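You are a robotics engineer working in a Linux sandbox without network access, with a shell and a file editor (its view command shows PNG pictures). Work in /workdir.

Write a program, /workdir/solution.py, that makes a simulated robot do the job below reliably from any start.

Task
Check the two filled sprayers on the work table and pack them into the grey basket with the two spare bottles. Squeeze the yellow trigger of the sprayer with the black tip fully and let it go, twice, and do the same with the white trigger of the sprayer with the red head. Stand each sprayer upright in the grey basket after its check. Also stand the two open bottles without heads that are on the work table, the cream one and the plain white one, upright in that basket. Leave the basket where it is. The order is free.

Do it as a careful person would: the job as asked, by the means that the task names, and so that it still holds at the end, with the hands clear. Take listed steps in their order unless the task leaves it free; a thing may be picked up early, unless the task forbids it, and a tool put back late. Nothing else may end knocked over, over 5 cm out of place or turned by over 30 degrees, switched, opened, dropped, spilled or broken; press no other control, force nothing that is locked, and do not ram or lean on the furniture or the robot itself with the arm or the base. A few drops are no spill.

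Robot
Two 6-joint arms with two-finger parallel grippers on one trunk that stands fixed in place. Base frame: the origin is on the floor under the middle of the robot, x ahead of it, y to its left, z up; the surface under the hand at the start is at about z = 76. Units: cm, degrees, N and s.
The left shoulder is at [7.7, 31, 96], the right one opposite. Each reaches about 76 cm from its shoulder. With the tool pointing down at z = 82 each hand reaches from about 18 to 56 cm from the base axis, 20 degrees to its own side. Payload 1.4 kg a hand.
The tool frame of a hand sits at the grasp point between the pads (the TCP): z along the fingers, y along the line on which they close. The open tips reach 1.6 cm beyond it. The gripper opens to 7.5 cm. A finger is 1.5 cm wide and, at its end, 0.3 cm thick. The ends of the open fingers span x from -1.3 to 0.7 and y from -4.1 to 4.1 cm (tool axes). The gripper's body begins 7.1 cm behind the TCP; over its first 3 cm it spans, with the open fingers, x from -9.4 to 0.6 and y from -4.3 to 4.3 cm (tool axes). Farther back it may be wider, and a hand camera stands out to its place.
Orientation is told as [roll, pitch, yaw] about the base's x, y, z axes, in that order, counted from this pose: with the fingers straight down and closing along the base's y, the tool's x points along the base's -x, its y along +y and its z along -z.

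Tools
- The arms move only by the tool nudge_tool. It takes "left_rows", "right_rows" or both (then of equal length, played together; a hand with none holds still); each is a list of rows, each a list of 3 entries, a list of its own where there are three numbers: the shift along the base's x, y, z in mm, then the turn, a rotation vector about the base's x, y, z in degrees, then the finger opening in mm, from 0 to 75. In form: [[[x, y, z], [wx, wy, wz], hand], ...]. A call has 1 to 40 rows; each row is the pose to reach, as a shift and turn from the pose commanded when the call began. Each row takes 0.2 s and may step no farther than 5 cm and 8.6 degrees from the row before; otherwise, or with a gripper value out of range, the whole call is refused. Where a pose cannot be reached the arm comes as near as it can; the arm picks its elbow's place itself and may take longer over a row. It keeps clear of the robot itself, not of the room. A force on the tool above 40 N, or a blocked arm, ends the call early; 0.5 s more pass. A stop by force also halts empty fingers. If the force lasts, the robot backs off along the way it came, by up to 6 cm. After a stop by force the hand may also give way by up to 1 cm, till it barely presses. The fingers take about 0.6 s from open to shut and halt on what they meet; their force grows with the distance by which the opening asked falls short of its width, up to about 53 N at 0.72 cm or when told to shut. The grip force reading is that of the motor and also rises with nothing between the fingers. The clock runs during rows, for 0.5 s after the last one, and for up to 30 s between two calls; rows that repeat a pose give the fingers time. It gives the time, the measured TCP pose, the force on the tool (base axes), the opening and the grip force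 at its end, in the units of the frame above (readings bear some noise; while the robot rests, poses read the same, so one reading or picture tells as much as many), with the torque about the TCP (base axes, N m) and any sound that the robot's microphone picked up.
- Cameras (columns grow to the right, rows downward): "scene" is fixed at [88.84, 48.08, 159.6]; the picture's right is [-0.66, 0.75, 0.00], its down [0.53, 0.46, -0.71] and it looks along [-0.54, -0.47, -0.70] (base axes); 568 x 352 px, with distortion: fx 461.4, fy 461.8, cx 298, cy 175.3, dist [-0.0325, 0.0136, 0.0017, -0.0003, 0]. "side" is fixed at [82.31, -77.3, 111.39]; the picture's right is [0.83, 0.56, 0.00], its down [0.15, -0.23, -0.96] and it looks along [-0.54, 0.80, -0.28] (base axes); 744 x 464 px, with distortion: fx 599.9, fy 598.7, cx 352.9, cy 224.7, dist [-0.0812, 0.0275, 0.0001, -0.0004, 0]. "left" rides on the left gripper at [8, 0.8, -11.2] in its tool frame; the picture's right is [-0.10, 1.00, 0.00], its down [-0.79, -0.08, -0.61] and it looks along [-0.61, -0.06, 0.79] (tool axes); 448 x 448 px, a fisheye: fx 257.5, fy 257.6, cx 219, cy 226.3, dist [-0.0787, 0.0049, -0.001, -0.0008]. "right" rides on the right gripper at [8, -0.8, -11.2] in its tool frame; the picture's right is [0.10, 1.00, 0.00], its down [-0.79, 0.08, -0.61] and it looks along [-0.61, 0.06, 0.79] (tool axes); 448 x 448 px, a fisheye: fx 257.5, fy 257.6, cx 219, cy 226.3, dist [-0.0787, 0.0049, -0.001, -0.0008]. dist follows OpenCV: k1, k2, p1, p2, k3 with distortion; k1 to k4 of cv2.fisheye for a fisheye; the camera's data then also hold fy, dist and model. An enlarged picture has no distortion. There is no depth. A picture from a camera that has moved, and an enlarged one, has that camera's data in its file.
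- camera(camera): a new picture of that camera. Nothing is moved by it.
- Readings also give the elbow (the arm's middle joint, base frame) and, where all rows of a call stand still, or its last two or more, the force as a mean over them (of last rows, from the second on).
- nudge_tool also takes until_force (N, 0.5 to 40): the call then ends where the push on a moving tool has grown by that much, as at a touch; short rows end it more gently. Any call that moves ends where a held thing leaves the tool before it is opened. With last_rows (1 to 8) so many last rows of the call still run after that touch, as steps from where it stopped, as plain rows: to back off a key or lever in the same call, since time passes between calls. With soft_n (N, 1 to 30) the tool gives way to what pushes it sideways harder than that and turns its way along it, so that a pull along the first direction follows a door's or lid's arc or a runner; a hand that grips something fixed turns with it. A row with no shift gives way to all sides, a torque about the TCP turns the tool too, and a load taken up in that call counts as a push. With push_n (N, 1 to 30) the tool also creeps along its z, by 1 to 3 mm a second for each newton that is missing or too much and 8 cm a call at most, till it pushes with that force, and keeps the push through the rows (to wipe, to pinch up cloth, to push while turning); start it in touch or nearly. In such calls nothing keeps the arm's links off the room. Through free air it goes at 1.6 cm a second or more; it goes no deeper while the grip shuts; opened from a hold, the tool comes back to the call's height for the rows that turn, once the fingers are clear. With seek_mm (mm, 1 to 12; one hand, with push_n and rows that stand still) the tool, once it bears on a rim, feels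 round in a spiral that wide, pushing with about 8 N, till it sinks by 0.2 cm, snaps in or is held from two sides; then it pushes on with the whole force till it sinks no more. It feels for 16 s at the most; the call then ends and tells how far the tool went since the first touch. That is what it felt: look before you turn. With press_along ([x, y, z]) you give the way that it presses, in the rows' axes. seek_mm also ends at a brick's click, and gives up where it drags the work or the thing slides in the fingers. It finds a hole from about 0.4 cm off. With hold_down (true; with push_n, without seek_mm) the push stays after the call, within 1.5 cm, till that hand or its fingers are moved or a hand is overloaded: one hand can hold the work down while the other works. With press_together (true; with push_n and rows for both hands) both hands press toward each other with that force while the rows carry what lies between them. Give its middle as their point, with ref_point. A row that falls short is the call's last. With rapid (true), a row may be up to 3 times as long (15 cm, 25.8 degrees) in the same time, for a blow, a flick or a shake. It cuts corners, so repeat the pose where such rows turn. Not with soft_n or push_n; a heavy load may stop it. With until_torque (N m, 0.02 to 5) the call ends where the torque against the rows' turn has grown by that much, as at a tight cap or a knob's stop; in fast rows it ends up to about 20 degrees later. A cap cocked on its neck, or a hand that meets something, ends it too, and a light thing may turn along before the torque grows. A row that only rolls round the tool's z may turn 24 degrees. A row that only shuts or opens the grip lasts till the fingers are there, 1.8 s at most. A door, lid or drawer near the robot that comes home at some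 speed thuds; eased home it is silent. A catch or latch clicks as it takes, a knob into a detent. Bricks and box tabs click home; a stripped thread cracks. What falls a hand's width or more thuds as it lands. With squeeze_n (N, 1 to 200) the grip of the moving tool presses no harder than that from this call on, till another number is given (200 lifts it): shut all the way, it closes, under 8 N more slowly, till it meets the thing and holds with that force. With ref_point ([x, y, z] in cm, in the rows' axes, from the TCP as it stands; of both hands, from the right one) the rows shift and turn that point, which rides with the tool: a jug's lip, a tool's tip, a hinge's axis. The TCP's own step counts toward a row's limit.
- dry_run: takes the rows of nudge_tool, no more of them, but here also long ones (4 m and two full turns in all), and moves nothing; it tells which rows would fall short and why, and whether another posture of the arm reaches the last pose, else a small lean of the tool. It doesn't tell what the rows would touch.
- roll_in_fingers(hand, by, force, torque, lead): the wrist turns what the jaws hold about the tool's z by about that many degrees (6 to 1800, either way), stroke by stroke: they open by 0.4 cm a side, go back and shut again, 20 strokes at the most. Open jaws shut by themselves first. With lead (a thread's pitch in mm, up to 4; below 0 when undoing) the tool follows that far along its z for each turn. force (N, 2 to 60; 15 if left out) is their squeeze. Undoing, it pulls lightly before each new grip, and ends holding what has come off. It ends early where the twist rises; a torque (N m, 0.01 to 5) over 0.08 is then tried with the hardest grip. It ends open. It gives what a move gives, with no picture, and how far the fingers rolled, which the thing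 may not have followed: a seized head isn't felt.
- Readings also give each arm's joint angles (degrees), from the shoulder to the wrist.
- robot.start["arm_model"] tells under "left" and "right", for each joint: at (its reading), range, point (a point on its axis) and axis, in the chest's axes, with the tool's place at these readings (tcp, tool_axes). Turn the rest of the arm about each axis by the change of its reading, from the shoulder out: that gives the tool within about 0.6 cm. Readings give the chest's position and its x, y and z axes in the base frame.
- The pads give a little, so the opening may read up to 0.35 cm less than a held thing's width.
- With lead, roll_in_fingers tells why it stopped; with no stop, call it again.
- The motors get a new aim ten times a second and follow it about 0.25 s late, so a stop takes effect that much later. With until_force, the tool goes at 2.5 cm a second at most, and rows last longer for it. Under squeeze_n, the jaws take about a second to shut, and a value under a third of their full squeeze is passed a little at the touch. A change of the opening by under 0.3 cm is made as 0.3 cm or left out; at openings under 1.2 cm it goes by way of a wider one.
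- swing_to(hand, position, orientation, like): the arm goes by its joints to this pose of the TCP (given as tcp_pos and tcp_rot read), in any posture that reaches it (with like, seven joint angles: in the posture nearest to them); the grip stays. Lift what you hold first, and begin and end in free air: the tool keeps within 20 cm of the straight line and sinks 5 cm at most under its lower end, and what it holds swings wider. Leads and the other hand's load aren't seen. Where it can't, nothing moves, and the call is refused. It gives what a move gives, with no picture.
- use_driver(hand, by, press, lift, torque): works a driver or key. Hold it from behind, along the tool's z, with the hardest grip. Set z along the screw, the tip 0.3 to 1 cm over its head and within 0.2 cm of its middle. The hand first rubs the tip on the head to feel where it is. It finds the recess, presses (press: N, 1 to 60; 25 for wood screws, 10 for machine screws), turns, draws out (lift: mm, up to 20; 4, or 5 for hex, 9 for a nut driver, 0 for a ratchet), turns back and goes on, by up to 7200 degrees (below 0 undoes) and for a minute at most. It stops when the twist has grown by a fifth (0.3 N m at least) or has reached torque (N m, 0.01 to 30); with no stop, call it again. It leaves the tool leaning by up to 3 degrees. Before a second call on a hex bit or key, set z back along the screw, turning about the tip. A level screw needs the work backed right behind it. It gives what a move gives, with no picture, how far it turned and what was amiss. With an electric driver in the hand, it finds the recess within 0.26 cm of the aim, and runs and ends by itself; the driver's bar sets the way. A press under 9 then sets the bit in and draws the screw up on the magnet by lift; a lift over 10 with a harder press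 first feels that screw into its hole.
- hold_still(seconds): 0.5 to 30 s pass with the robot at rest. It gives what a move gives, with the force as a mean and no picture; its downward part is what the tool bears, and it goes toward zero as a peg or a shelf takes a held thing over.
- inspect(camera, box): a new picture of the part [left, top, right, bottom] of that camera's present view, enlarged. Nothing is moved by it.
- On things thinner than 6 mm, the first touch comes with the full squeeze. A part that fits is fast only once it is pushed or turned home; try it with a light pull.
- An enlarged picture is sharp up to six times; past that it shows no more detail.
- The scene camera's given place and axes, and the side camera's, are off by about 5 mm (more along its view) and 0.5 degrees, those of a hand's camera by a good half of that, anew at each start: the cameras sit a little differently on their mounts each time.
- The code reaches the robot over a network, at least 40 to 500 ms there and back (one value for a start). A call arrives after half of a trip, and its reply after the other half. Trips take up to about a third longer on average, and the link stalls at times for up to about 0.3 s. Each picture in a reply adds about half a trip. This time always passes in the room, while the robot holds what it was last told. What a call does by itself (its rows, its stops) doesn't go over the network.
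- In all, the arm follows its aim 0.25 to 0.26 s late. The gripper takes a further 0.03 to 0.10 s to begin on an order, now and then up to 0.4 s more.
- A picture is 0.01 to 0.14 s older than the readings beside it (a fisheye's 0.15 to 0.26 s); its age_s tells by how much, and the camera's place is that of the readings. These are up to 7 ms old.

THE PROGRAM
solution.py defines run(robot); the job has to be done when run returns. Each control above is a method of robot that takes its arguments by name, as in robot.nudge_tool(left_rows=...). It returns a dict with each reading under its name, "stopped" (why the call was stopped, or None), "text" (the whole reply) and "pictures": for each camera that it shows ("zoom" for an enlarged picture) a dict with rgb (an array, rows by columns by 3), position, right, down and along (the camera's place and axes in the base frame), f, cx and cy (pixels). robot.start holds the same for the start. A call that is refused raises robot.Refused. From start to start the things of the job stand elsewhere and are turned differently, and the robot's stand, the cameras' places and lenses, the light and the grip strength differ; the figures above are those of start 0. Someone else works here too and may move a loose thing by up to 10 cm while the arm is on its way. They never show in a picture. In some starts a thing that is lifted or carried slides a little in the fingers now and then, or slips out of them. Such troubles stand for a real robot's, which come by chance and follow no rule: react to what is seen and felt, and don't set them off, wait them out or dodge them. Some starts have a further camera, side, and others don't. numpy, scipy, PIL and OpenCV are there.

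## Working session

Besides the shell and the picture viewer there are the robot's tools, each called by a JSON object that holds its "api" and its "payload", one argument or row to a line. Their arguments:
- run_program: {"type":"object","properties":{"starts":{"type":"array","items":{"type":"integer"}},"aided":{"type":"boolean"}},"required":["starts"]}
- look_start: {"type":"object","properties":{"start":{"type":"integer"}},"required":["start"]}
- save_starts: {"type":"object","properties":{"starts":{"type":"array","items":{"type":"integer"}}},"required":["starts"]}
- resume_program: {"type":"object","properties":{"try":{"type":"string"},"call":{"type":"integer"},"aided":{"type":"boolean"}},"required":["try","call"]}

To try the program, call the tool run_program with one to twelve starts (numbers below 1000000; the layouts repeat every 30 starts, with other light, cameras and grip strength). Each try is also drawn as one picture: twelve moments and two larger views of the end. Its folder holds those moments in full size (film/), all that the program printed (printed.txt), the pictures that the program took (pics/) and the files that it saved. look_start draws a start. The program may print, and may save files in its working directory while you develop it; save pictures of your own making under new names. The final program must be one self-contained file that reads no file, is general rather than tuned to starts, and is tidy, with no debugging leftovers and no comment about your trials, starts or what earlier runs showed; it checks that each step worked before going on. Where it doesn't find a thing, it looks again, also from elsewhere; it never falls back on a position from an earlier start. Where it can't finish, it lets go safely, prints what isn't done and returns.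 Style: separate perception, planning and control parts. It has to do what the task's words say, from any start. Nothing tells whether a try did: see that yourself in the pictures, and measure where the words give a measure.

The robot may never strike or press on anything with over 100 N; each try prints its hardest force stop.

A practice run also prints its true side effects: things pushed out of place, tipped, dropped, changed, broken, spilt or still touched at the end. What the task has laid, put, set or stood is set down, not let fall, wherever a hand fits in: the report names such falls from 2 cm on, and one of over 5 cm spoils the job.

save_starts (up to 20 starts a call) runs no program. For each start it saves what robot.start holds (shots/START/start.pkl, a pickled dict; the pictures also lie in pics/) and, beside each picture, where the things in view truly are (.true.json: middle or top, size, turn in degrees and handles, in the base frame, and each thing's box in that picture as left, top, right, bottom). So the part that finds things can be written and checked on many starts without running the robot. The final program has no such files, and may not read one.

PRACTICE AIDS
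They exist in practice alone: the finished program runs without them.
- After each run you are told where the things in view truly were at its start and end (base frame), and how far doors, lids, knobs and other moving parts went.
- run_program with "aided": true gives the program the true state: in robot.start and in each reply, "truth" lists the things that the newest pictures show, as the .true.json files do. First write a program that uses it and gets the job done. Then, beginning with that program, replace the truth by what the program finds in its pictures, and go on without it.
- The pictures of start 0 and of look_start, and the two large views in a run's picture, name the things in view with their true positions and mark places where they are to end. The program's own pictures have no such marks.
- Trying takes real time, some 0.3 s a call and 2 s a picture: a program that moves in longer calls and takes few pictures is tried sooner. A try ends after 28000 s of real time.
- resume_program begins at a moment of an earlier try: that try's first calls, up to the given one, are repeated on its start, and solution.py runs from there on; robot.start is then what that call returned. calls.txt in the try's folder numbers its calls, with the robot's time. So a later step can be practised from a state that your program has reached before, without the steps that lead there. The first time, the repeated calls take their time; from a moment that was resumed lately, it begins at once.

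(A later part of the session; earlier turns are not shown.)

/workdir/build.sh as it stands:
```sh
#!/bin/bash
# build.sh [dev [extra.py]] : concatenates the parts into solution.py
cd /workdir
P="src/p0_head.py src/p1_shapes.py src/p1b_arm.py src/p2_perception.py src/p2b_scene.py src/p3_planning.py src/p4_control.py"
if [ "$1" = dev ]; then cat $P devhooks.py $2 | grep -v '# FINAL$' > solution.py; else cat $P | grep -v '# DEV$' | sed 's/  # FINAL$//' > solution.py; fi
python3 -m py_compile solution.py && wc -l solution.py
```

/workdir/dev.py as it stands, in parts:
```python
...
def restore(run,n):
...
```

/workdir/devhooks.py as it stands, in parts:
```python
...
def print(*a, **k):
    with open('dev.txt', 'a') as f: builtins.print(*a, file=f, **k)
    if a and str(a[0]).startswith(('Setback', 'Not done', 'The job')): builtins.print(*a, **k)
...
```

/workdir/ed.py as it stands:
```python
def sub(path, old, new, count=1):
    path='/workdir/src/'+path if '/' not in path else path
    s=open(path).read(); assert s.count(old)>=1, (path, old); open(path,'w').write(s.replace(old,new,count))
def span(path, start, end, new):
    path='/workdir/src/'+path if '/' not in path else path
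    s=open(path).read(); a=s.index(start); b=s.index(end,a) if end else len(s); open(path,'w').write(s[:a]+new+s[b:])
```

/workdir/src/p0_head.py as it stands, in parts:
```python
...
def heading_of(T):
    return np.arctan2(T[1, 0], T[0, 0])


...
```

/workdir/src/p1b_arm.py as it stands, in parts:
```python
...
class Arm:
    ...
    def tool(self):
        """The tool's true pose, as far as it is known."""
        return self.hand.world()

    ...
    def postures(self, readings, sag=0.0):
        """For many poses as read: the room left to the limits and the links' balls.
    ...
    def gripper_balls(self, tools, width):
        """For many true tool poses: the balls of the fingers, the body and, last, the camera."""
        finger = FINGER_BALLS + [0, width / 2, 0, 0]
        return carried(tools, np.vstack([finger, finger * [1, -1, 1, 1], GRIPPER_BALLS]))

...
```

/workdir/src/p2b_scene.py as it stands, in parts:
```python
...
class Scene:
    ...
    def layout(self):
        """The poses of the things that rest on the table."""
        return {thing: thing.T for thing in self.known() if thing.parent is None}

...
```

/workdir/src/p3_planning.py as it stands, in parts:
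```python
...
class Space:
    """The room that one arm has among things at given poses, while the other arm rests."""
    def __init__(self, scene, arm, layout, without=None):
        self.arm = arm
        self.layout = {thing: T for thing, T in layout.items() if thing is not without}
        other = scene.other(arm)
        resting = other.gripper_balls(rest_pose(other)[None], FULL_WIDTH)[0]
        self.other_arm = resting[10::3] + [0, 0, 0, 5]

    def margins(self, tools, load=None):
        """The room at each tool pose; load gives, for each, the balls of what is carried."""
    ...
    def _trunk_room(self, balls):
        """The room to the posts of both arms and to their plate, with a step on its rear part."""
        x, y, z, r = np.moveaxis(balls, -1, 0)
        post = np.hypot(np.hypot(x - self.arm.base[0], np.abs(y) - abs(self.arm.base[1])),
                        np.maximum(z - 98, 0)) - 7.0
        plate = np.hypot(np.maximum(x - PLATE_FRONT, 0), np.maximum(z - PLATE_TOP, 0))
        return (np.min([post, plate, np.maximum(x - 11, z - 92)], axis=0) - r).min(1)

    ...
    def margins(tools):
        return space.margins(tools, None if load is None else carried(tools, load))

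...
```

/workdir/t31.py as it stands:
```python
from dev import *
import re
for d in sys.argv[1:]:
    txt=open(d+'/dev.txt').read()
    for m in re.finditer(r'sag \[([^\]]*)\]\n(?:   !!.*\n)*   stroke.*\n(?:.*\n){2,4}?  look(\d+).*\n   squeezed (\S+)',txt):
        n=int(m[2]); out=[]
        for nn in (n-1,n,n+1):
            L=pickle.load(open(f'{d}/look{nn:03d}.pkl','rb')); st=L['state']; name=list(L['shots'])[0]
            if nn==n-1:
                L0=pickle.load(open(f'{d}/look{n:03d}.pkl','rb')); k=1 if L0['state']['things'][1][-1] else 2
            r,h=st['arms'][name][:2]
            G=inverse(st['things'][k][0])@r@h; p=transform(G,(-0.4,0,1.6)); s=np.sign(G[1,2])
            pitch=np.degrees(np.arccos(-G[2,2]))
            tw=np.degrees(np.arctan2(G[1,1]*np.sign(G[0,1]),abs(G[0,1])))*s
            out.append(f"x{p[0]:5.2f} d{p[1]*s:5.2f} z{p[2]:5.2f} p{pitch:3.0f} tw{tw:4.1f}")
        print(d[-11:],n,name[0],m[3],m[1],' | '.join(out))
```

{"api": "run_program", "payload": {
  "starts": [52022,52045,60000,60003,60005,60014,60017,60028],
  "aided": true
}}

```text
start 52022: the program ran to its end; ended at 475 s after 313 calls; force stops 0; side effects: none; picture: runs/037_start52022/film.png
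truly, at the start (base frame, cm): black-tipped spray head trigger middle [32.0, 35.4, 92.4], turned to -0.0 degrees (shut 0.0, open 20.0); spray bottle middle [32.0, 32.0, 83.7], turned -90.0 degrees; grey basket top [35.4, 1.8, 76.3], turned 83.0 degrees; red spray head trigger middle [32.0, -25.5, 92.4], turned to -0.0 degrees (shut 0.0, open 20.0); spray bottle middle [32.0, -22.0, 83.7], turned 90.0 degrees; spray bottle middle [49.1, -23.4, 83.7], turned -5.0 degrees; spray bottle middle [52.9, 40.5, 83.7], turned 109.0 degrees; black-tipped spray head middle [32.0, 32.4, 86.8], turned -90.0 degrees; red spray head middle [32.0, -22.4, 86.8], turned 90.0 degrees; black-tipped spray head nozzle middle [32.0, 36.9, 96.3], turned to 90.0 degrees (shut 0.0, open 90.0); red spray head nozzle middle [32.0, -26.9, 96.3], turned to 90.0 degrees (shut 0.0, open 90.0); basket middle [35.4, 1.8, 81.3], turned 83.0 degrees
truly, at the end (base frame, cm): black-tipped spray head trigger middle [33.3, 3.0, 92.7], turned to -0.0 degrees (shut 0.0, open 20.0); spray bottle middle [30.9, 5.4, 84.0], turned 136.0 degrees; grey basket top [35.4, 1.8, 76.3], turned 83.0 degrees; red spray head trigger middle [27.8, -8.2, 92.7], turned to -0.0 degrees (shut 0.0, open 20.0); spray bottle middle [30.3, -5.8, 84.0], turned 44.0 degrees; spray bottle middle [41.4, 10.5, 84.0], turned 4.0 degrees; spray bottle middle [40.3, -2.3, 84.0], turned 85.0 degrees; red spray head nozzle middle [26.8, -9.1, 96.6], turned to 90.0 degrees (shut 0.0, open 90.0); red spray head middle [30.0, -6.0, 87.1], turned 44.0 degrees; black-tipped spray head middle [31.1, 5.2, 87.1], turned 136.0 degrees; black-tipped spray head nozzle middle [34.3, 2.0, 96.6], turned to 90.0 degrees (shut 0.0, open 90.0);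 basket middle [35.4, 1.8, 81.3], turned 83.0 degrees
truly, parts that move: black-tipped spray head trigger turns from 0 (shut) to 20 (open) degrees: -0 at the start, -0 to 20 on the way, -0 at the end; red spray head trigger turns from 0 (shut) to 20 (open) degrees: -0 at the start, -0 to 20 on the way, -0 at the end; black-tipped spray head nozzle turns from 0 (shut) to 90 (open) degrees: 90 at the start, 90 to 90 on the way, 90 at the end; red spray head nozzle turns from 0 (shut) to 90 (open) degrees: 90 at the start, 90 to 90 on the way, 90 at the end; seedling turns from -85 (shut) to 85 (open) degrees: 0 at the start, 0 to 0 on the way, 0 at the end; seedling turns from -85 (shut) to 85 (open) degrees: 0 at the start, 0 to 0 on the way, 0 at the end; seedling turns from -85 (shut) to 85 (open) degrees: 0 at the start, 0 to 0 on the way, 0 at the end
The job is done.

start 52045: the program ran to its end; ended at 515 s after 332 calls; force stops 0; side effects: none; picture: runs/037_start52045/film.png
truly, at the start (base frame, cm): black-tipped spray head trigger middle [32.0, 30.4, 92.4], turned to -0.0 degrees (shut 0.0, open 20.0); spray bottle middle [32.0, 27.0, 83.7], turned -90.0 degrees; grey basket top [39.7, -0.7, 76.3], turned 30.0 degrees; red spray head trigger middle [32.0, -30.5, 92.4], turned to -0.0 degrees (shut 0.0, open 20.0); spray bottle middle [32.0, -27.0, 83.7], turned 90.0 degrees; spray bottle middle [49.5, -37.2, 83.7], turned 88.0 degrees; spray bottle middle [57.9, 33.4, 83.7], turned 79.0 degrees; red spray head middle [32.0, -27.4, 86.8], turned 90.0 degrees; black-tipped spray head middle [32.0, 27.4, 86.8], turned -90.0 degrees; red spray head nozzle middle [32.0, -31.9, 96.3], turned to 90.0 degrees (shut 0.0, open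 90.0); black-tipped spray head nozzle middle [32.0, 31.9, 96.3], turned to 90.0 degrees (shut 0.0, open 90.0); basket middle [39.7, -0.7, 81.3], turned 30.0 degrees
truly, at the end (base frame, cm): black-tipped spray head trigger middle [32.4, 3.7, 92.7], turned to -0.0 degrees (shut 0.0, open 20.0); spray bottle middle [34.9, 1.3, 84.0], turned -45.0 degrees; grey basket top [39.7, -0.7, 76.3], turned 30.0 degrees; red spray head trigger middle [47.7, -5.9, 92.7], turned to -0.0 degrees (shut 0.0, open 20.0); spray bottle middle [45.1, -3.6, 84.0], turned 139.0 degrees; spray bottle middle [34.8, -9.2, 84.0], turned 133.0 degrees; spray bottle middle [45.1, 7.8, 84.0], turned 45.0 degrees; black-tipped spray head nozzle middle [31.4, 4.7, 96.6], turned to 90.0 degrees (shut 0.0, open 90.0); black-tipped spray head middle [34.6, 1.6, 87.1], turned -45.0 degrees; red spray head nozzle middle [48.8, -6.8, 96.6], turned to 90.0 degrees (shut 0.0, open 90.0); red spray head middle [45.4, -3.9, 87.1], turned 139.0 degrees; basket middle [39.7, -0.7, 81.3], turned 30.0 degrees
truly, parts that move: black-tipped spray head trigger turns from 0 (shut) to 20 (open) degrees: -0 at the start, -0 to 20 on the way, -0 at the end; red spray head trigger turns from 0 (shut) to 20 (open) degrees: -0 at the start, -0 to 20 on the way, -0 at the end; red spray head nozzle turns from 0 (shut) to 90 (open) degrees: 90 at the start, 90 to 90 on the way, 90 at the end; black-tipped spray head nozzle turns from 0 (shut) to 90 (open) degrees: 90 at the start, 90 to 90 on the way, 90 at the end; seedling turns from -85 (shut) to 85 (open) degrees: 0 at the start, 0 to 0 on the way, 0 at the end; seedling turns from -85 (shut) to 85 (open) degrees: 0 at the start, 0 to 0 on the way, 0 at the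 end; seedling turns from -85 (shut) to 85 (open) degrees: 0 at the start, 0 to 0 on the way, 0 at the end
Setback: the trigger of the sprayer with the black tip has not come back.
The job is done.

start 60000: the program ran to its end; ended at 454 s after 244 calls; force stops 0; side effects: none; picture: runs/037_start60000/film.png
truly, at the start (base frame, cm): black-tipped spray head trigger middle [37.0, 25.4, 92.4], turned to -0.0 degrees (shut 0.0, open 20.0); spray bottle middle [37.0, 22.0, 83.7], turned -90.0 degrees; grey basket top [57.1, -1.6, 76.3], turned 16.0 degrees; red spray head trigger middle [37.0, -35.5, 92.4], turned to -0.0 degrees (shut 0.0, open 20.0); spray bottle middle [37.0, -32.0, 83.7], turned 90.0 degrees; spray bottle middle [50.1, -26.2, 83.7], turned -88.0 degrees; spray bottle middle [53.5, 31.3, 83.7], turned -11.0 degrees; black-tipped spray head middle [37.0, 22.4, 86.8], turned -90.0 degrees; red spray head middle [37.0, -32.4, 86.8], turned 90.0 degrees; black-tipped spray head nozzle middle [37.0, 26.9, 96.3], turned to 90.0 degrees (shut 0.0, open 90.0); red spray head nozzle middle [37.0, -36.9, 96.3], turned to 90.0 degrees (shut 0.0, open 90.0); basket middle [57.1, -1.6, 81.3], turned 16.0 degrees
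truly, at the end (base frame, cm): black-tipped spray head trigger middle [70.4, -2.0, 92.7], turned to -0.0 degrees (shut 0.0, open 20.0); spray bottle middle [67.3, -3.3, 84.0], turned -157.0 degrees; grey basket top [57.1, -1.6, 76.3], turned 16.0 degrees; red spray head trigger middle [61.9, 1.8, 92.7], turned to -0.0 degrees (shut 0.0, open 20.0); spray bottle middle [58.9, 3.4, 84.0], turned 152.0 degrees; spray bottle middle [56.0, -6.7, 84.0], turned -38.0 degrees; spray bottle middle [47.7, 0.5, 84.0], turned -56.0 degrees
truly, parts that move: black-tipped spray head trigger turns from 0 (shut) to 20 (open) degrees: -0 at the start, -0 to 20 on the way, -0 at the end; red spray head trigger turns from 0 (shut) to 20 (open) degrees: -0 at the start, -0 to 20 on the way, -0 at the end; black-tipped spray head nozzle turns from 0 (shut) to 90 (open) degrees: 90 at the start, 90 to 90 on the way, 90 at the end; red spray head nozzle turns from 0 (shut) to 90 (open) degrees: 90 at the start, 90 to 90 on the way, 90 at the end; seedling turns from -85 (shut) to 85 (open) degrees: 0 at the start, 0 to 0 on the way, 0 at the end; seedling turns from -85 (shut) to 85 (open) degrees: 0 at the start, 0 to 0 on the way, 0 at the end; seedling turns from -85 (shut) to 85 (open) degrees: 0 at the start, 0 to 0 on the way, 0 at the end
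The job is done.

start 60003: the program ran to its end; ended at 341 s after 238 calls; force stops 0; side effects: none; picture: runs/037_start60003/film.png
truly, at the start (base frame, cm): black-tipped spray head trigger middle [37.0, 30.4, 92.4], turned to -0.0 degrees (shut 0.0, open 20.0); spray bottle middle [37.0, 27.0, 83.7], turned -90.0 degrees; grey basket top [55.0, -1.3, 76.3], turned -150.0 degrees; red spray head trigger middle [37.0, -30.5, 92.4], turned to -0.0 degrees (shut 0.0, open 20.0); spray bottle middle [37.0, -27.0, 83.7], turned 90.0 degrees; spray bottle middle [48.8, -30.5, 83.7], turned 4.0 degrees; spray bottle middle [54.2, 27.6, 83.7], turned -92.0 degrees; red spray head middle [37.0, -27.4, 86.8], turned 90.0 degrees; black-tipped spray head middle [37.0, 27.4, 86.8], turned -90.0 degrees; red spray head nozzle middle [37.0, -31.9, 96.3], turned to 90.0 degrees (shut 0.0, open 90.0); black-tipped spray head nozzle middle [37.0, 31.9, 96.3], turned to 90.0 degrees (shut 0.0, open 90.0); basket middle [55.0, -1.3, 81.3], turned -150.0 degrees
truly, at the end (base frame, cm): black-tipped spray head trigger middle [53.3, 3.7, 92.7], turned to -0.0 degrees (shut 0.0, open 20.0); spray bottle middle [50.5, 1.7, 84.0], turned -144.0 degrees; grey basket top [55.0, -1.3, 76.3], turned -150.0 degrees; red spray head trigger middle [63.4, -6.1, 92.7], turned to -0.0 degrees (shut 0.0, open 20.0); spray bottle middle [60.5, -4.3, 84.0], turned 148.0 degrees; spray bottle middle [49.9, -9.9, 84.0], turned 30.0 degrees; spray bottle middle [60.8, 7.1, 84.0], turned -82.0 degrees; black-tipped spray head nozzle middle [54.5, 4.5, 96.6], turned to 90.0 degrees (shut 0.0, open 90.0); black-tipped spray head middle [50.8, 1.9, 87.1], turned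 -144.0 degrees
truly, parts that move: black-tipped spray head trigger turns from 0 (shut) to 20 (open) degrees: -0 at the start, -0 to 20 on the way, -0 at the end; red spray head trigger turns from 0 (shut) to 20 (open) degrees: -0 at the start, -0 to 20 on the way, -0 at the end; red spray head nozzle turns from 0 (shut) to 90 (open) degrees: 90 at the start, 90 to 90 on the way, 90 at the end; black-tipped spray head nozzle turns from 0 (shut) to 90 (open) degrees: 90 at the start, 90 to 90 on the way, 90 at the end
The job is done.

start 60005: the program ran to its end; ended at 461 s after 311 calls; force stops 0; side effects: none; picture: runs/037_start60005/film.png
truly, at the start (base frame, cm): black-tipped spray head trigger middle [32.0, 25.4, 92.4], turned to -0.0 degrees (shut 0.0, open 20.0); spray bottle middle [32.0, 22.0, 83.7], turned -90.0 degrees; grey basket top [44.2, -4.3, 76.3], turned -80.0 degrees; red spray head trigger middle [32.0, -35.5, 92.4], turned to -0.0 degrees (shut 0.0, open 20.0); spray bottle middle [32.0, -32.0, 83.7], turned 90.0 degrees; spray bottle middle [45.2, -29.9, 83.7], turned 89.0 degrees; spray bottle middle [50.4, 33.7, 83.7], turned -91.0 degrees; black-tipped spray head middle [32.0, 22.4, 86.8], turned -90.0 degrees; black-tipped spray head nozzle middle [32.0, 26.9, 96.3], turned to 90.0 degrees (shut 0.0, open 90.0); red spray head middle [32.0, -32.4, 86.8], turned 90.0 degrees; red spray head nozzle middle [32.0, -36.9, 96.3], turned to 90.0 degrees (shut 0.0, open 90.0); basket middle [44.2, -4.3, 81.3], turned -80.0 degrees
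truly, at the end (base frame, cm): black-tipped spray head trigger middle [42.3, 0.4, 92.7], turned to -0.0 degrees (shut 0.0, open 20.0); spray bottle middle [39.7, -1.8, 84.0], turned -140.0 degrees; grey basket top [44.2, -4.3, 76.3], turned -80.0 degrees; red spray head trigger middle [52.7, -4.6, 92.7], turned to -0.0 degrees (shut 0.0, open 20.0); spray bottle middle [49.6, -6.2, 84.0], turned -152.0 degrees; spray bottle middle [41.4, -13.8, 84.0], turned 113.0 degrees; spray bottle middle [48.0, 5.1, 84.0], turned -126.0 degrees; black-tipped spray head nozzle middle [43.4, 1.3, 96.6], turned to 90.0 degrees (shut 0.0, open 90.0); black-tipped spray head middle [39.9, -1.6, 87.1], turned -140.0 degrees; red spray head middle [50.0, -6.0, 87.1], turned -152.0 degrees; red spray head nozzle middle [53.9, -3.9, 96.6], turned to 90.0 degrees (shut 0.0, open 90.0); basket middle [44.2, -4.3, 81.3], turned -80.0 degrees
truly, parts that move: black-tipped spray head trigger turns from 0 (shut) to 20 (open) degrees: -0 at the start, -0 to 20 on the way, -0 at the end; red spray head trigger turns from 0 (shut) to 20 (open) degrees: -0 at the start, -0 to 20 on the way, -0 at the end; black-tipped spray head nozzle turns from 0 (shut) to 90 (open) degrees: 90 at the start, 90 to 90 on the way, 90 at the end; red spray head nozzle turns from 0 (shut) to 90 (open) degrees: 90 at the start, 90 to 90 on the way, 90 at the end; seedling turns from -85 (shut) to 85 (open) degrees: 0 at the start, 0 to 0 on the way, 0 at the end; seedling turns from -85 (shut) to 85 (open) degrees: 0 at the start, 0 to 0 on the way, 0 at the end; seedling turns from -85 (shut) to 85 (open) degrees: 0 at the start, 0 to 0 on the way, 0 at the end; seedling turns from -85 (shut) to 85 (open) degrees: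 0 at the start, 0 to 0 on the way, 0 at the end
The job is done.

start 60014: the program ran to its end; ended at 482 s after 238 calls; force stops 0; side effects: none; picture: runs/037_start60014/film.png
truly, at the start (base frame, cm): black-tipped spray head trigger middle [37.0, 30.4, 92.4], turned to -0.0 degrees (shut 0.0, open 20.0); spray bottle middle [37.0, 27.0, 83.7], turned -90.0 degrees; grey basket top [58.0, -3.0, 76.3], turned 11.0 degrees; red spray head trigger middle [37.0, -30.5, 92.4], turned to -0.0 degrees (shut 0.0, open 20.0); spray bottle middle [37.0, -27.0, 83.7], turned 90.0 degrees; spray bottle middle [52.8, -36.6, 83.7], turned -87.0 degrees; spray bottle middle [63.0, 30.2, 83.7], turned -180.0 degrees; black-tipped spray head middle [37.0, 27.4, 86.8], turned -90.0 degrees; red spray head middle [37.0, -27.4, 86.8], turned 90.0 degrees; black-tipped spray head nozzle middle [37.0, 31.9, 96.3], turned to 90.0 degrees (shut 0.0, open 90.0); red spray head nozzle middle [37.0, -31.9, 96.3], turned to 90.0 degrees (shut 0.0, open 90.0); basket middle [58.0, -3.0, 81.3], turned 11.0 degrees
truly, at the end (base frame, cm): black-tipped spray head trigger middle [71.2, -4.0, 92.7], turned to -0.0 degrees (shut 0.0, open 20.0); spray bottle middle [68.0, -5.3, 84.0], turned -159.0 degrees; grey basket top [58.0, -3.0, 76.3], turned 11.0 degrees; red spray head trigger middle [63.6, 0.2, 92.7], turned to -0.0 degrees (shut 0.0, open 20.0); spray bottle middle [60.6, 1.7, 84.0], turned 153.0 degrees; spray bottle middle [56.3, -8.1, 84.0], turned -71.0 degrees; spray bottle middle [48.6, -0.3, 84.0], turned 145.0 degrees
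truly, parts that move: black-tipped spray head trigger turns from 0 (shut) to 20 (open) degrees: -0 at the start, -0 to 20 on the way, -0 at the end; red spray head trigger turns from 0 (shut) to 20 (open) degrees: -0 at the start, -0 to 20 on the way, -0 at the end; black-tipped spray head nozzle turns from 0 (shut) to 90 (open) degrees: 90 at the start, 90 to 90 on the way, 90 at the end; red spray head nozzle turns from 0 (shut) to 90 (open) degrees: 90 at the start, 90 to 90 on the way, 90 at the end; seedling turns from -85 (shut) to 85 (open) degrees: 0 at the start, 0 to 0 on the way, 0 at the end
The job is done.

start 60017: the program ran to its end; ended at 411 s after 282 calls; force stops 0; side effects: none; picture: runs/037_start60017/film.png
truly, at the start (base frame, cm): black-tipped spray head trigger middle [37.0, 30.4, 92.4], turned to -0.0 degrees (shut 0.0, open 20.0); spray bottle middle [37.0, 27.0, 83.7], turned -90.0 degrees; grey basket top [42.0, 1.7, 76.3], turned -177.0 degrees; red spray head trigger middle [37.0, -30.5, 92.4], turned to -0.0 degrees (shut 0.0, open 20.0); spray bottle middle [37.0, -27.0, 83.7], turned 90.0 degrees; spray bottle middle [49.0, -23.2, 83.7], turned -175.0 degrees; spray bottle middle [59.8, 25.1, 83.7], turned -160.0 degrees; red spray head middle [37.0, -27.4, 86.8], turned 90.0 degrees; black-tipped spray head nozzle middle [37.0, 31.9, 96.3], turned to 90.0 degrees (shut 0.0, open 90.0); red spray head nozzle middle [37.0, -31.9, 96.3], turned to 90.0 degrees (shut 0.0, open 90.0); black-tipped spray head middle [37.0, 27.4, 86.8], turned -90.0 degrees; basket middle [42.0, 1.7, 81.3], turned -177.0 degrees; sponge middle [60.0, 60.0, 77.6]
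truly, at the end (base frame, cm): black-tipped spray head trigger middle [54.4, -0.2, 92.7], turned to -0.0 degrees (shut 0.0, open 20.0); spray bottle middle [51.5, -2.0, 84.0], turned -149.0 degrees; grey basket top [42.0, 1.7, 76.3], turned -177.0 degrees; red spray head trigger middle [34.8, -5.6, 92.7], turned to -0.0 degrees (shut 0.0, open 20.0); spray bottle middle [37.5, -3.4, 84.0], turned 40.0 degrees; spray bottle middle [33.1, 6.7, 84.0], turned -95.0 degrees; spray bottle middle [45.2, 6.3, 84.0], turned 174.0 degrees; red spray head nozzle middle [33.7, -6.5, 96.6], turned to 90.0 degrees (shut 0.0, open 90.0); red spray head middle [37.2, -3.6, 87.1], turned 40.0 degrees; black-tipped spray head middle [51.8, -1.8, 87.1], turned -149.0 degrees; black-tipped spray head nozzle middle [55.6, 0.6, 96.6], turned to 90.0 degrees (shut 0.0, open 90.0); basket middle [42.0, 1.7, 81.3], turned -177.0 degrees
truly, parts that move: black-tipped spray head trigger turns from 0 (shut) to 20 (open) degrees: -0 at the start, -0 to 20 on the way, -0 at the end; red spray head trigger turns from 0 (shut) to 20 (open) degrees: -0 at the start, -0 to 20 on the way, -0 at the end; black-tipped spray head nozzle turns from 0 (shut) to 90 (open) degrees: 90 at the start, 90 to 90 on the way, 90 at the end; red spray head nozzle turns from 0 (shut) to 90 (open) degrees: 90 at the start, 90 to 90 on the way, 90 at the end
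Setback: the sprayer with the red head has slid in the fingers.
The job is done.

start 60028: the program ran to its end; ended at 455 s after 323 calls; force stops 0; side effects: none; picture: runs/037_start60028/film.png
truly, at the start (base frame, cm): black-tipped spray head trigger middle [32.0, 30.4, 92.4], turned to -0.0 degrees (shut 0.0, open 20.0); spray bottle middle [32.0, 27.0, 83.7], turned -90.0 degrees; grey basket top [35.0, -1.4, 76.3], turned 93.0 degrees; red spray head trigger middle [32.0, -30.5, 92.4], turned to -0.0 degrees (shut 0.0, open 20.0); spray bottle middle [32.0, -27.0, 83.7], turned 90.0 degrees; spray bottle middle [47.0, -30.9, 83.7], turned -88.0 degrees; spray bottle middle [60.3, 33.5, 83.7], turned 21.0 degrees; red spray head middle [32.0, -27.4, 86.8], turned 90.0 degrees; red spray head nozzle middle [32.0, -31.9, 96.3], turned to 90.0 degrees (shut 0.0, open 90.0); basket middle [35.0, -1.4, 81.3], turned 93.0 degrees; black-tipped spray head middle [32.0, 27.4, 86.8], turned -90.0 degrees; black-tipped spray head nozzle middle [32.0, 31.9, 96.3], turned to 90.0 degrees (shut 0.0, open 90.0)
truly, at the end (base frame, cm): black-tipped spray head trigger middle [27.7, 4.1, 92.7], turned to -0.0 degrees (shut 0.0, open 20.0); spray bottle middle [29.9, 1.5, 84.0], turned -50.0 degrees; red spray head trigger middle [42.8, -2.0, 92.7], turned to -0.0 degrees (shut 0.0, open 20.0); spray bottle middle [40.1, -4.0, 84.0], turned -143.0 degrees; spray bottle middle [31.2, -10.2, 84.0], turned -51.0 degrees; spray bottle middle [39.8, 7.4, 84.0], turned -15.0 degrees; black-tipped spray head nozzle middle [26.8, 5.2, 96.6], turned to 90.0 degrees (shut 0.0, open 90.0); black-tipped spray head middle [29.7, 1.7, 87.1],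 turned -50.0 degrees; red spray head middle [40.4, -3.8, 87.1], turned -143.0 degrees; red spray head nozzle middle [43.9, -1.1, 96.6], turned to 90.0 degrees (shut 0.0, open 90.0); basket middle [35.0, -1.4, 81.3], turned 93.0 degrees
truly, parts that move: black-tipped spray head trigger turns from 0 (shut) to 20 (open) degrees: -0 at the start, -0 to 20 on the way, -0 at the end; red spray head trigger turns from 0 (shut) to 20 (open) degrees: -0 at the start, -0 to 20 on the way, -0 at the end; red spray head nozzle turns from 0 (shut) to 90 (open) degrees: 90 at the start, 90 to 90 on the way, 90 at the end; black-tipped spray head nozzle turns from 0 (shut) to 90 (open) degrees: 90 at the start, 90 to 90 on the way, 90 at the end; seedling turns from -85 (shut) to 85 (open) degrees: 0 at the start, 0 to 0 on the way, 0 at the end; seedling turns from -85 (shut) to 85 (open) degrees: 0 at the start, 0 to 0 on the way, 0 at the end; seedling turns from -85 (shut) to 85 (open) degrees: 0 at the start, 0 to 0 on the way, 0 at the end
Setback: the left arm stopped in row 7 (left hand): the held thing left the tool; the commanded pose is now the measured one.
The job is done.
```

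```bash
cd /workdir; export OMP_NUM_THREADS=1; python3 sm.py runs/037_*; python3 t31.py runs/037_*
```

```text
== runs/037_start52022
PICK black left 1.3 p15 003:tip e1.0 g1.82 005:tip e1.0 t2/1
CHECK black left 1.9 sq4.75/20.0/53.0/1 sq4.75/18.0/53.2/1
PICK first right 1.8 p45 g3.45
PICK red left 1.2 p65 g1.82 028:head e1.2 t3/3 029:head e1.0 t1/2
CHECK red right 1.9 sq4.72/20.0/52.9/1 sq4.71/20.0/54.0/1
PICK second left 1.8 p35 g3.52
PICK black left 1.5 p20 g1.82
PICK red right 1.6 p40n g1.82
The job is done.
== runs/037_start52045
PICK red right 1.4 p5 g1.83
CHECK red right 1.7 sq4.75/20.0/49.1/1 sq4.73/20.0/50.1/1
PICK second left 1.9 p35 g3.35
PICK red left 1.6 p60 g1.82
PICK first right 1.9 p35 g3.47
PICK black left 0.6 p5n g1.82
CHECK black right 1.1 sq4.75/20.0/50.4/1 !! ['right hand out of reach, approached as far as the arm can: row 1 (row 1: the arm woul rel18.0
Setback: the trigger of the sprayer with the black tip has not come back.
CHECK black left 1.2 sq4.77/20.0/49.0/1
PICK black left 1.6 p40n g1.88
The job is done.
== runs/037_start60000
CHECK black left 1.7 sq4.76/20.0/52.2/1 sq4.76/20.0/51.9/1
CHECK red right 1.7 sq4.73/20.0/52.6/1 sq4.73/20.0/52.6/1
PICK black right 1.6 p70 g1.85
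PICK first right 1.8 p45 g3.51
PICK red left 1.5 p70 g1.85
PICK second left 1.9 p35 g3.38 !! ["left hand out of reach, approached as far as the arm can: row 1 (row 1: the arm can't
The job is done.
== runs/037_start60003
CHECK red right 1.7 sq4.72/20.0/49.3/1 sq4.72/20.0/49.5/1
CHECK black left 1.7 sq4.72/20.0/49.4/1 sq4.72/20.0/49.8/1
PICK first left 1.8 p45 g3.52
PICK red left 1.5 p65 g1.84
PICK second right 1.9 p35 g3.36
PICK black right 1.5 p65 g1.8
The job is done.
== runs/037_start60005
PICK black left 1.5 p40n g1.84
CHECK black left 1.7 sq4.76/20.0/54.2/1 sq4.72/18.0/54.3/1
PICK red right 1.4 p20 g1.84
CHECK red right 1.6 sq4.76/20.0/54.5/1 sq4.76/20.0/54.3/1
PICK red right 1.8 p40 g1.8
PICK second left 1.9 p35 g3.56
PICK first right 2.0 p35 g3.6
PICK black right 1.6 p55 g1.8 unsettled0.49
The job is done.
== runs/037_start60014
CHECK red right 1.8 sq4.77/20.0/52.6/1 sq4.73/20.0/52.3/1
CHECK black left 1.8 sq4.79/20.0/51.7/1 sq4.73/20.0/51.8/1
PICK black right 1.5 p70 g1.82
PICK second right 1.8 p45 g3.36
PICK red left 1.5 p65 g1.82
PICK first left 1.8 p35 g3.61
The job is done.
== runs/037_start60017
CHECK red right 1.8 sq4.75/20.0/50.0/1 sq4.75/20.0/48.9/1
CHECK black left 1.8 sq4.75/20.0/49.6/1 sq4.75/20.0/49.4/1
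PICK first left 1.8 p35 g3.46
PICK red left 1.6 p60 unsettled0.32 g1.84
Setback: the sprayer with the red head has slid in the fingers.
PICK black right 1.6 p60 JUMP0.9/1.5(0.81) g1.84 unsettled0.43
PICK second right 1.8 p25 g3.78
PICK red right 1.4 p20n g1.84
The job is done.
== runs/037_start60028
PICK red right 1.4 p5 g1.88
CHECK red right 1.8 sq4.73/20.0/54.5/1 sq4.7/20.0/54.4/1
PICK black left 1.3 p10n g1.83
CHECK black left 1.9 sq4.76/20.0/54.5/1 sq4.73/18.0/54.8/1
PICK first left 1.8 p35 g3.45
PICK red right 1.7 p40 g1.83
PICK second right 2.0 p35 g3.33
PICK black left 1.6 p40n g1.83
Setback: the left arm stopped in row 7 (left hand): the held thing left the tool; the commanded pose is now the measured one.
PICK black left 1.3 p20n g1.83
The job is done.
_start52022 13 l 4.75 0.4 0.1 0.4 x 1.40 d 0.24 z15.01 p 72 tw 4.7 | x 0.80 d 0.42 z15.13 p 71 tw 4.9 | x 1.48 d 0.07 z15.05 p 72 tw 4.8
_start52022 15 l 4.75  0.4 -0.3  0.4 x 1.48 d 0.07 z15.05 p 72 tw 4.8 | x 0.92 d 0.46 z14.99 p 71 tw 4.9 | x 1.41 d-0.08 z14.74 p 71 tw 5.2
_start52022 35 r 4.72 0.  0.3 0.5 x 1.46 d 0.21 z14.99 p 73 tw 4.5 | x 1.04 d 0.21 z15.05 p 73 tw 4.9 | x 1.25 d 0.28 z15.17 p 73 tw 4.6
_start52022 37 r 4.71 0.3 0.7 0.4 x 1.25 d 0.28 z15.17 p 73 tw 4.6 | x 0.85 d 0.32 z14.98 p 73 tw 5.1 | x 1.28 d 0.02 z14.89 p 73 tw 5.0
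_start52045 13 r 4.75  0.2 -0.1  0.5 x 1.55 d 0.31 z15.04 p 68 tw 3.1 | x 1.00 d 0.34 z15.10 p 68 tw 2.7 | x 1.31 d 0.38 z15.28 p 69 tw 2.6
_start52045 15 r 4.73 -0.1 -0.1  0.  x 1.31 d 0.38 z15.28 p 69 tw 2.6 | x 0.96 d 0.26 z15.14 p 69 tw 3.6 | x 1.23 d 0.13 z15.01 p 69 tw 3.2
_start52045 49 r 4.75  0.1 -0.1  0.  x 1.46 d 0.17 z14.87 p 68 tw 3.7 | x 1.08 d 0.46 z15.16 p 68 tw 4.5 | x 0.69 d 0.23 z15.13 p 69 tw 4.6
_start52045 56 l 4.77 -0.5  0.3 -0.2 x 1.45 d 0.28 z15.04 p 69 tw 3.7 | x 0.75 d 0.31 z15.01 p 69 tw 4.1 | x 1.12 d 0.11 z14.87 p 68 tw 4.4
_start60000 6 l 4.76  0.5 -0.1  0.6 x 1.48 d 0.12 z14.90 p 67 tw 3.1 | x 0.63 d 0.35 z15.11 p 67 tw 3.4 | x 1.21 d 0.29 z15.21 p 67 tw 3.5
_start60000 8 l 4.76  0.  -0.  -0.2 x 1.21 d 0.29 z15.21 p 67 tw 3.5 | x 0.74 d 0.28 z14.89 p 68 tw 3.3 | x 1.27 d 0.19 z14.95 p 67 tw 3.7
_start60000 14 r 4.73  0.4 -0.2  0.3 x 1.49 d 0.21 z14.90 p 67 tw 3.7 | x 1.03 d 0.51 z15.04 p 67 tw 3.8 | x 1.24 d-0.03 z15.05 p 67 tw 3.6
_start60000 16 r 4.73 -0.2  0.  -0.4 x 1.24 d-0.03 z15.05 p 67 tw 3.6 | x 0.77 d 0.31 z15.02 p 68 tw 4.4 | x 1.28 d 0.08 z14.73 p 68 tw 4.5
_start60003 6 r 4.72 -0.  -0.2 -0.  x 1.47 d 0.29 z14.99 p 68 tw 4.1 | x 0.93 d 0.35 z15.05 p 68 tw 3.8 | x 1.43 d 0.30 z14.92 p 68 tw 3.8
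_start60003 8 r 4.72 -0.  -0.1  0.1 x 1.43 d 0.30 z14.92 p 68 tw 3.8 | x 0.88 d 0.24 z14.94 p 68 tw 4.1 | x 1.04 d 0.35 z15.04 p 68 tw 5.1
_start60003 14 l 4.72  0.1 -0.2  0.7 x 1.56 d 0.23 z14.97 p 67 tw 3.1 | x 0.83 d 0.26 z15.05 p 67 tw 3.9 | x 1.34 d 0.53 z15.20 p 68 tw 3.5
_start60003 16 l 4.72  0.2 -0.5  0.6 x 1.34 d 0.53 z15.20 p 68 tw 3.5 | x 0.76 d 0.06 z14.73 p 67 tw 4.0 | x 1.09 d 0.13 z14.79 p 67 tw 4.2
_start60005 13 l 4.76 -0.2 -0.  -0.3 x 1.54 d 0.16 z14.97 p 68 tw 3.4 | x 0.74 d 0.30 z14.99 p 68 tw 3.8 | x 1.25 d 0.30 z15.17 p 68 tw 3.7
_start60005 15 l 4.72 -0.4 -0.1 -0.5 x 1.25 d 0.30 z15.17 p 68 tw 3.7 | x 0.83 d 0.14 z14.89 p 68 tw 4.9 | x 1.35 d-0.16 z14.75 p 67 tw 5.0
_start60005 28 r 4.76 0.2 0.2 0.2 x 1.47 d 0.32 z14.96 p 72 tw 4.1 | x 0.75 d 0.27 z15.01 p 73 tw 4.4 | x 1.02 d 0.32 z15.07 p 73 tw 3.9
_start60005 30 r 4.76 0.1 0.1 0.1 x 1.02 d 0.32 z15.07 p 73 tw 3.9 | x 0.75 d 0.40 z14.90 p 72 tw 3.9 | x 1.12 d 0.27 z14.87 p 72 tw 3.3
_start60014 6 r 4.77 0.3 0.1 0.7 x 1.45 d 0.30 z14.93 p 67 tw 3.9 | x 0.94 d 0.45 z15.10 p 67 tw 3.7 | x 1.38 d 0.39 z15.24 p 68 tw 3.6
_start60014 8 r 4.73 -0.2  0.2  0.  x 1.38 d 0.39 z15.24 p 68 tw 3.6 | x 0.81 d 0.23 z15.04 p 68 tw 4.3 | x 1.52 d 0.18 z14.81 p 68 tw 4.2
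_start60014 14 l 4.79 -0.2  0.   0.2 x 1.52 d 0.31 z15.06 p 68 tw 3.4 | x 0.71 d 0.33 z15.09 p 68 tw 3.5 | x 1.45 d 0.42 z15.24 p 69 tw 3.8
_start60014 16 l 4.73 -0.4  0.2 -0.  x 1.45 d 0.42 z15.24 p 69 tw 3.8 | x 0.79 d 0.17 z14.92 p 68 tw 4.7 | x 1.09 d 0.19 z15.05 p 68 tw 4.9
_start60017 6 r 4.75  0.  -0.1 -0.  x 1.43 d 0.26 z15.02 p 69 tw 4.2 | x 0.80 d 0.31 z15.04 p 69 tw 4.1 | x 1.41 d 0.36 z15.11 p 69 tw 4.2
_start60017 8 r 4.75 -0.  -0.1 -0.1 x 1.41 d 0.36 z15.11 p 69 tw 4.2 | x 0.67 d 0.29 z15.15 p 69 tw 4.8 | x 1.30 d 0.33 z15.15 p 69 tw 5.0
_start60017 14 l 4.75 -0.1 -0.1 -0.  x 1.43 d 0.16 z14.94 p 68 tw 4.9 | x 0.93 d 0.19 z15.00 p 69 tw 4.7 | x 1.27 d 0.32 z15.11 p 69 tw 5.3
_start60017 16 l 4.75  0.1 -0.4  0.4 x 1.27 d 0.32 z15.11 p 69 tw 5.3 | x 0.83 d 0.18 z14.98 p 67 tw 3.9 | x 1.35 d 0.21 z15.12 p 67 tw 3.4
_start60028 13 r 4.73  0.1  0.  -0.1 x 1.42 d 0.26 z14.89 p 72 tw 4.3 | x 0.88 d 0.35 z14.96 p 73 tw 4.4 | x 1.37 d 0.19 z14.82 p 72 tw 4.2
_start60028 15 r 4.7 -0.2  0.3 -0.2 x 1.37 d 0.19 z14.82 p 72 tw 4.2 | x 0.95 d 0.38 z15.11 p 72 tw 4.5 | x 1.27 d 0.29 z15.12 p 73 tw 5.0
_start60028 28 l 4.76  0.1 -0.   0.3 x 1.42 d 0.29 z14.94 p 72 tw 5.1 | x 0.97 d 0.30 z15.04 p 73 tw 4.8 | x 0.94 d 0.32 z15.11 p 72 tw 5.2
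_start60028 30 l 4.73  0.4 -0.2  0.5 x 0.94 d 0.32 z15.11 p 72 tw 5.2 | x 0.80 d 0.39 z14.90 p 71 tw 3.9 | x 0.98 d 0.14 z15.14 p 71 tw 4.4
```

```bash
cd /workdir; grep -v "^ 0\.\|detect" runs/037_start52045/dev.txt | grep -B16 -A22 "not come back" | cut -c1-260; grep -n "def trigger_angle" -A22 src/p2*.py
```

```text
   settle 2.30 0.54 0.19 0.50 0.50 0.05 sag [ 0.1 -0.   0.4]
   agree r 0.69 step [ 0.1  0.2 -0.1 -0.2  0.  -0.1]
  look047 c242 
   settle 1.93 0.77 0.31 0.32r 0.36 0.23 0.27 sag [ 0.1 -0.1  0. ]
   agree r 0.61 step [-0.1 -0.   0.1  0.2  0.   0.1]
  look048 c250 lack tip[0.4, -0.3, -0.0]
   settle 0.09 sag [ 0.1 -0.1  0. ]
   !! ['right hand out of reach, approached as far as the arm can: row 5 (row 5: the arm would meet the other arm; short by 0.4 cm and 0.0 degrees)', 'heard: click']
   stroke 5.24 9.2
   agree r 0.59 step [ 0.  -0.   0.1 -0.2 -0.6  0.2]
  look049 c253 bla-trig 20.0 lack tip[0.6, -0.3, -0.1] tilt 0/1
   squeezed 4.75 20.0 50.4 1
   !! ['right hand out of reach, approached as far as the arm can: row 1 (row 1: the arm would meet the other arm; short by 0.5 cm and 1.0 degrees)']
   agree r 0.47 step [ 0.1  0.  -0.3 -0.1 -0.3 -0.4]
  look050 c257 bla-trig 20.0 lack tip[0.4, -0.4, -0.1] tilt 0/1
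   released 4.76 18.0
Setback: the trigger of the sprayer with the black tip has not come back.
   agree l 0.71 step [ 0.1 -0.2 -0.   0.2 -0.  -0. ]
   agree r 0.66 step [ 0.1  0.1 -0.1 -0.2 -0.3 -0. ]
  look051 c265 
CHECK sprayer with the black tip left 1.2
   agree l 0.75 step [ 0.2 -0.  -0.2  0.1  0.1 -0.3]
  look052 c270 
   agree l 0.59 step [ 0.2 -0.1  0.2 -0.4 -0.3 -0.6]
  look053 c274 
   settle 1.89 0.21 0.10 sag [-0.4  0.4 -0.1]
   agree l 0.59 step [ 0.   0.1 -0.3  0.3  0.   0. ]
  look054 c277 
   settle 2.15 0.11 sag [-0.5  0.3 -0.2]
   agree l 0.56 step [-0.   0.   0.   0.3  0.1  0.3]
  look055 c279 
   settle 0.10 sag [-0.5  0.3 -0.2]
   !! ['heard: click']
   stroke 4.8 29.9
   agree l 0.55 step [ 0.   0.1 -0.   0.  -0.1 -0. ]
  look056 c282 bla-trig 20.0
   squeezed 4.77 20.0 49.0 1
   agree l 0.55 step [ 0.   0.  -0.1 -0.2 -0.2  0. ]
  look057 c286 
src/p2b_scene.py:19:def trigger_angle(picture, sprayer):
src/p2b_scene.py-20-    """How far the picture shows the trigger to be pulled in (degrees)."""
src/p2b_scene.py-21-    angles = np.arange(-4, TRIGGER_TRAVEL + 5, 2)
src/p2b_scene.py-22-    fits = [match([picture], sprayer, trigger_parts(sprayer.trim, angle), slack=0.15)
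src/p2b_scene.py-23-            for angle in angles]
src/p2b_scene.py-24-    return angles[np.argmax([fit * seen for fit, seen in fits])]
src/p2b_scene.py-25-
src/p2b_scene.py-26-
src/p2b_scene.py-27-class Scene:
src/p2b_scene.py-28-    """What is known about the things, the hands and the cameras."""
src/p2b_scene.py-29-
src/p2b_scene.py-30-    def __init__(self, start):
src/p2b_scene.py-31-        self.basket = Basket()
src/p2b_scene.py-32-        self.sprayers = [Sprayer("sprayer with the red head", RED, GREY, RED),
src/p2b_scene.py-33-                         Sprayer("sprayer with the black tip", GREY, YELLOW, DARK)]
src/p2b_scene.py-34-        self.spares = [Bottle("first open bottle"), Bottle("second open bottle")]
src/p2b_scene.py-35-        self.bottles = self.sprayers + self.spares
src/p2b_scene.py-36-        self.things = [self.basket] + self.bottles
src/p2b_scene.py-37-        self.arms = {name: Arm(name) for name in HANDS}
src/p2b_scene.py-38-        self.note(start)
src/p2b_scene.py-39-        self.cameras = {name: Camera(data, self.arms[name].hand if name in HANDS else None)
src/p2b_scene.py-40-                        for name, data in start["pictures"].items()}
src/p2b_scene.py-41-        for name, arm in self.arms.items():
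```

```bash
cd /workdir; export OMP_NUM_THREADS=1; cat > t33.py <<'EOF'
from dev import *
sc=restore('runs/037_start52045',49)
sc=sc[0] if isinstance(sc,tuple) else sc
L,R=sc.arms['left'],sc.arms['right']
np.set_printoptions(precision=1,suppress=True,linewidth=150)
print(R.reading.T[:3,3],R.tool()[:3,3],L.reading.T[:3,3])
def asread(a): return np.vstack([a.postures(a.reading.T[None])[1][0],a.gripper_balls(a.reading.T[None],a.width)[0]])
A,B=asread(R),asread(L)
D=np.linalg.norm(A[:,None,:3]-B[None,:,:3],axis=-1)-A[:,None,3]-B[None,:,3]
for k in np.argsort(D,axis=None)[:8]:
    i,j=np.unravel_index(k,D.shape); print(i,j,A[i],B[j],round(D[i,j],1))
sp=Space(sc,R,sc.layout(),sc.sprayers[1])
print(sp.margins(R.tool()[None]), sp._trunk_room(A[None,-1:]), sp._trunk_room(A[None,10:]), A[-1])
print(sc.sprayers[1].T[:3,3],np.degrees(heading_of(sc.sprayers[1].T)))
EOF
python3 t33.py; grep -h "!!" runs/03[1-7]_*/dev.txt | grep -o "row [0-9]*: [^;]*" | cut -d: -f2 | sort | uniq -c
```

```text
[33.6 27.8 92.7] [33.8 27.  91.4] [ 26.8  29.2 109.9]
9 15 [ 21.5  24.2 106.3   4.2] [ 26.7  25.2 109.2   0.8] 1.0
9 16 [ 21.5  24.2 106.3   4.2] [ 26.7  25.2 111.    1.3] 1.6
9 17 [ 21.5  24.2 106.3   4.2] [ 26.3  25.1 113.6   2. ] 2.5
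25 15 [ 28.1  28.1 102.4   2.8] [ 26.7  25.2 109.2   0.8] 4.0
24 15 [ 30.1  24.  102.5   2.8] [ 26.7  25.2 109.2   0.8] 4.0
26 15 [ 24.8  24.  101.2   3.4] [ 26.7  25.2 109.2   0.8] 4.1
27 15 [ 21.9  22.6 102.5   3.4] [ 26.7  25.2 109.2   0.8] 4.5
25 10 [ 28.1  28.1 102.4   2.8] [ 27.6  33.1 108.9   0.8] 4.6
[0.8] [3.3] [3.3] [20.7 21.6 89.2  2.6]
[35.4 26.6 76. ] 120.71827252515632
      2  joint 4 at its end (1 is at the shoulder)
     10  the arm can't take that pose from this posture
      3  the arm would meet the other arm
    258  the arm would meet the robot's body
```

View /workdir/runs/037_start52045/film.png

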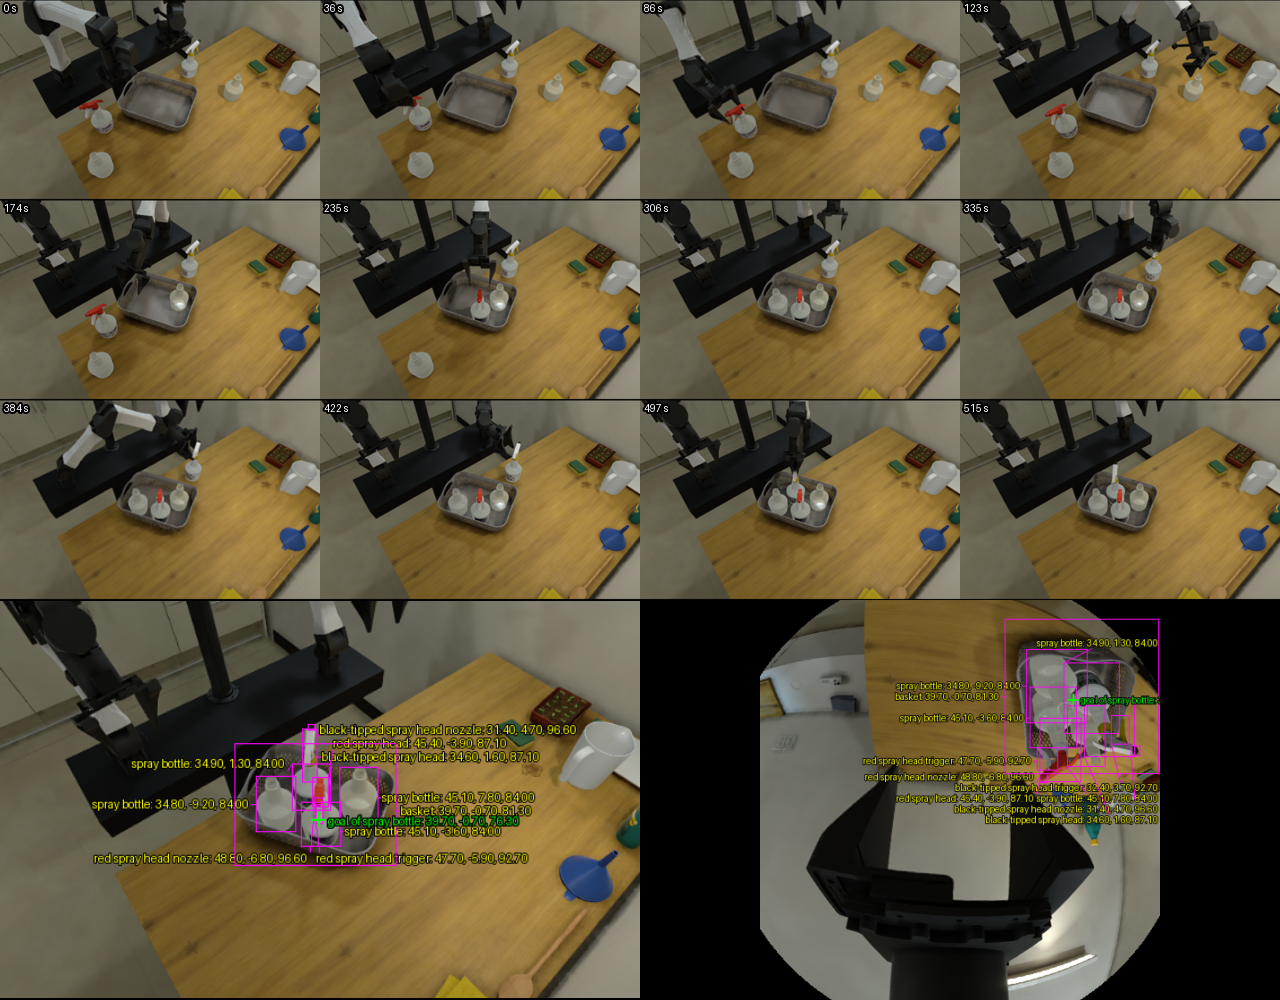

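```bash
cd /workdir; export OMP_NUM_THREADS=1; python3 - <<'EOF'
from ed import *
sub('src/p3_planning.py','''        self.other_arm = resting[10::3] + [0, 0, 0, 5]
''','''        fingertips, body = resting[:10:5], resting[10::3]
        self.other_arm = np.vstack([fingertips + [0, 0, 0, 2.5], body + [0, 0, 0, 5]])
''')
EOF
./build.sh dev; cp o2.txt o2_old.txt; (python3 t20.py 111 112 10 > o1.txt 2>&1; python3 t20.py 130 160 10 >> o1.txt 2>&1 &) ; python3 t20.py 0 30 0 > o2.txt 2>&1; sleep 15;  diff <(sed 's/\[[^]]*\]//g' o2_old.txt) <(sed 's/\[[^]]*\]//g' o2.txt); cut -c1-6 o2.txt | grep -c ok; grep -c ok o1.txt; grep FAIL o1.txt
```

```text
2096 solution.py
3c3
< 2 ok   (turn lSt p20 1.5 90 +6) sq1.7 (turn rSt p5 1.3 -75 +3) sq1.5 rb p35 1.8 lSt p50 1.7 lSt p20 1.5 lb p35 1.9
---
> 2 ok   (turn lSt p20 1.5 90 +6) sq1.7 (turn rSt p5 1.3 -75 +3) sq1.5 rb p35 1.8 lSt p65 1.6 lSt p20 1.5 lb p35 1.9
23c23
< 22 ok   (turn lSt p20 1.5 90 +6) sq1.7 (turn rSt p5 1.3 -75 +3) sq1.5 lb p45 1.8 lSt p50 1.7 rb p35 1.9 lSt p20 1.5
---
> 22 ok   (turn lSt p20 1.5 90 +6) sq1.7 (turn rSt p5 1.3 -75 +3) sq1.5 lb p45 1.8 lSt p65 1.6 rb p35 1.9 lSt p20 1.5
30
28
111 FAIL black tip->[45. 38.] 98 sq2.0 sq1.9 rb p55 1.7[2 2.3] lSt p65 1.5[2 3.0] lb p45 1.7[2 2.7] NOPLAN
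132 FAIL  red head->[ 46. -34.] -88 sq2.0 sq1.9 lb p55 1.6[3 2.2] rSt p75 1.4[2 2.7] NOPLAN
144 FAIL black tip->[47. 29.] 70 sq2.0 lb p35 1.7[4 1.9] (turn lSt p70 1.0[1 1.5] -60 +0) rSt p40 1.7[2 2.3] rb p45 1.8[2 2.8] NOPLAN
```

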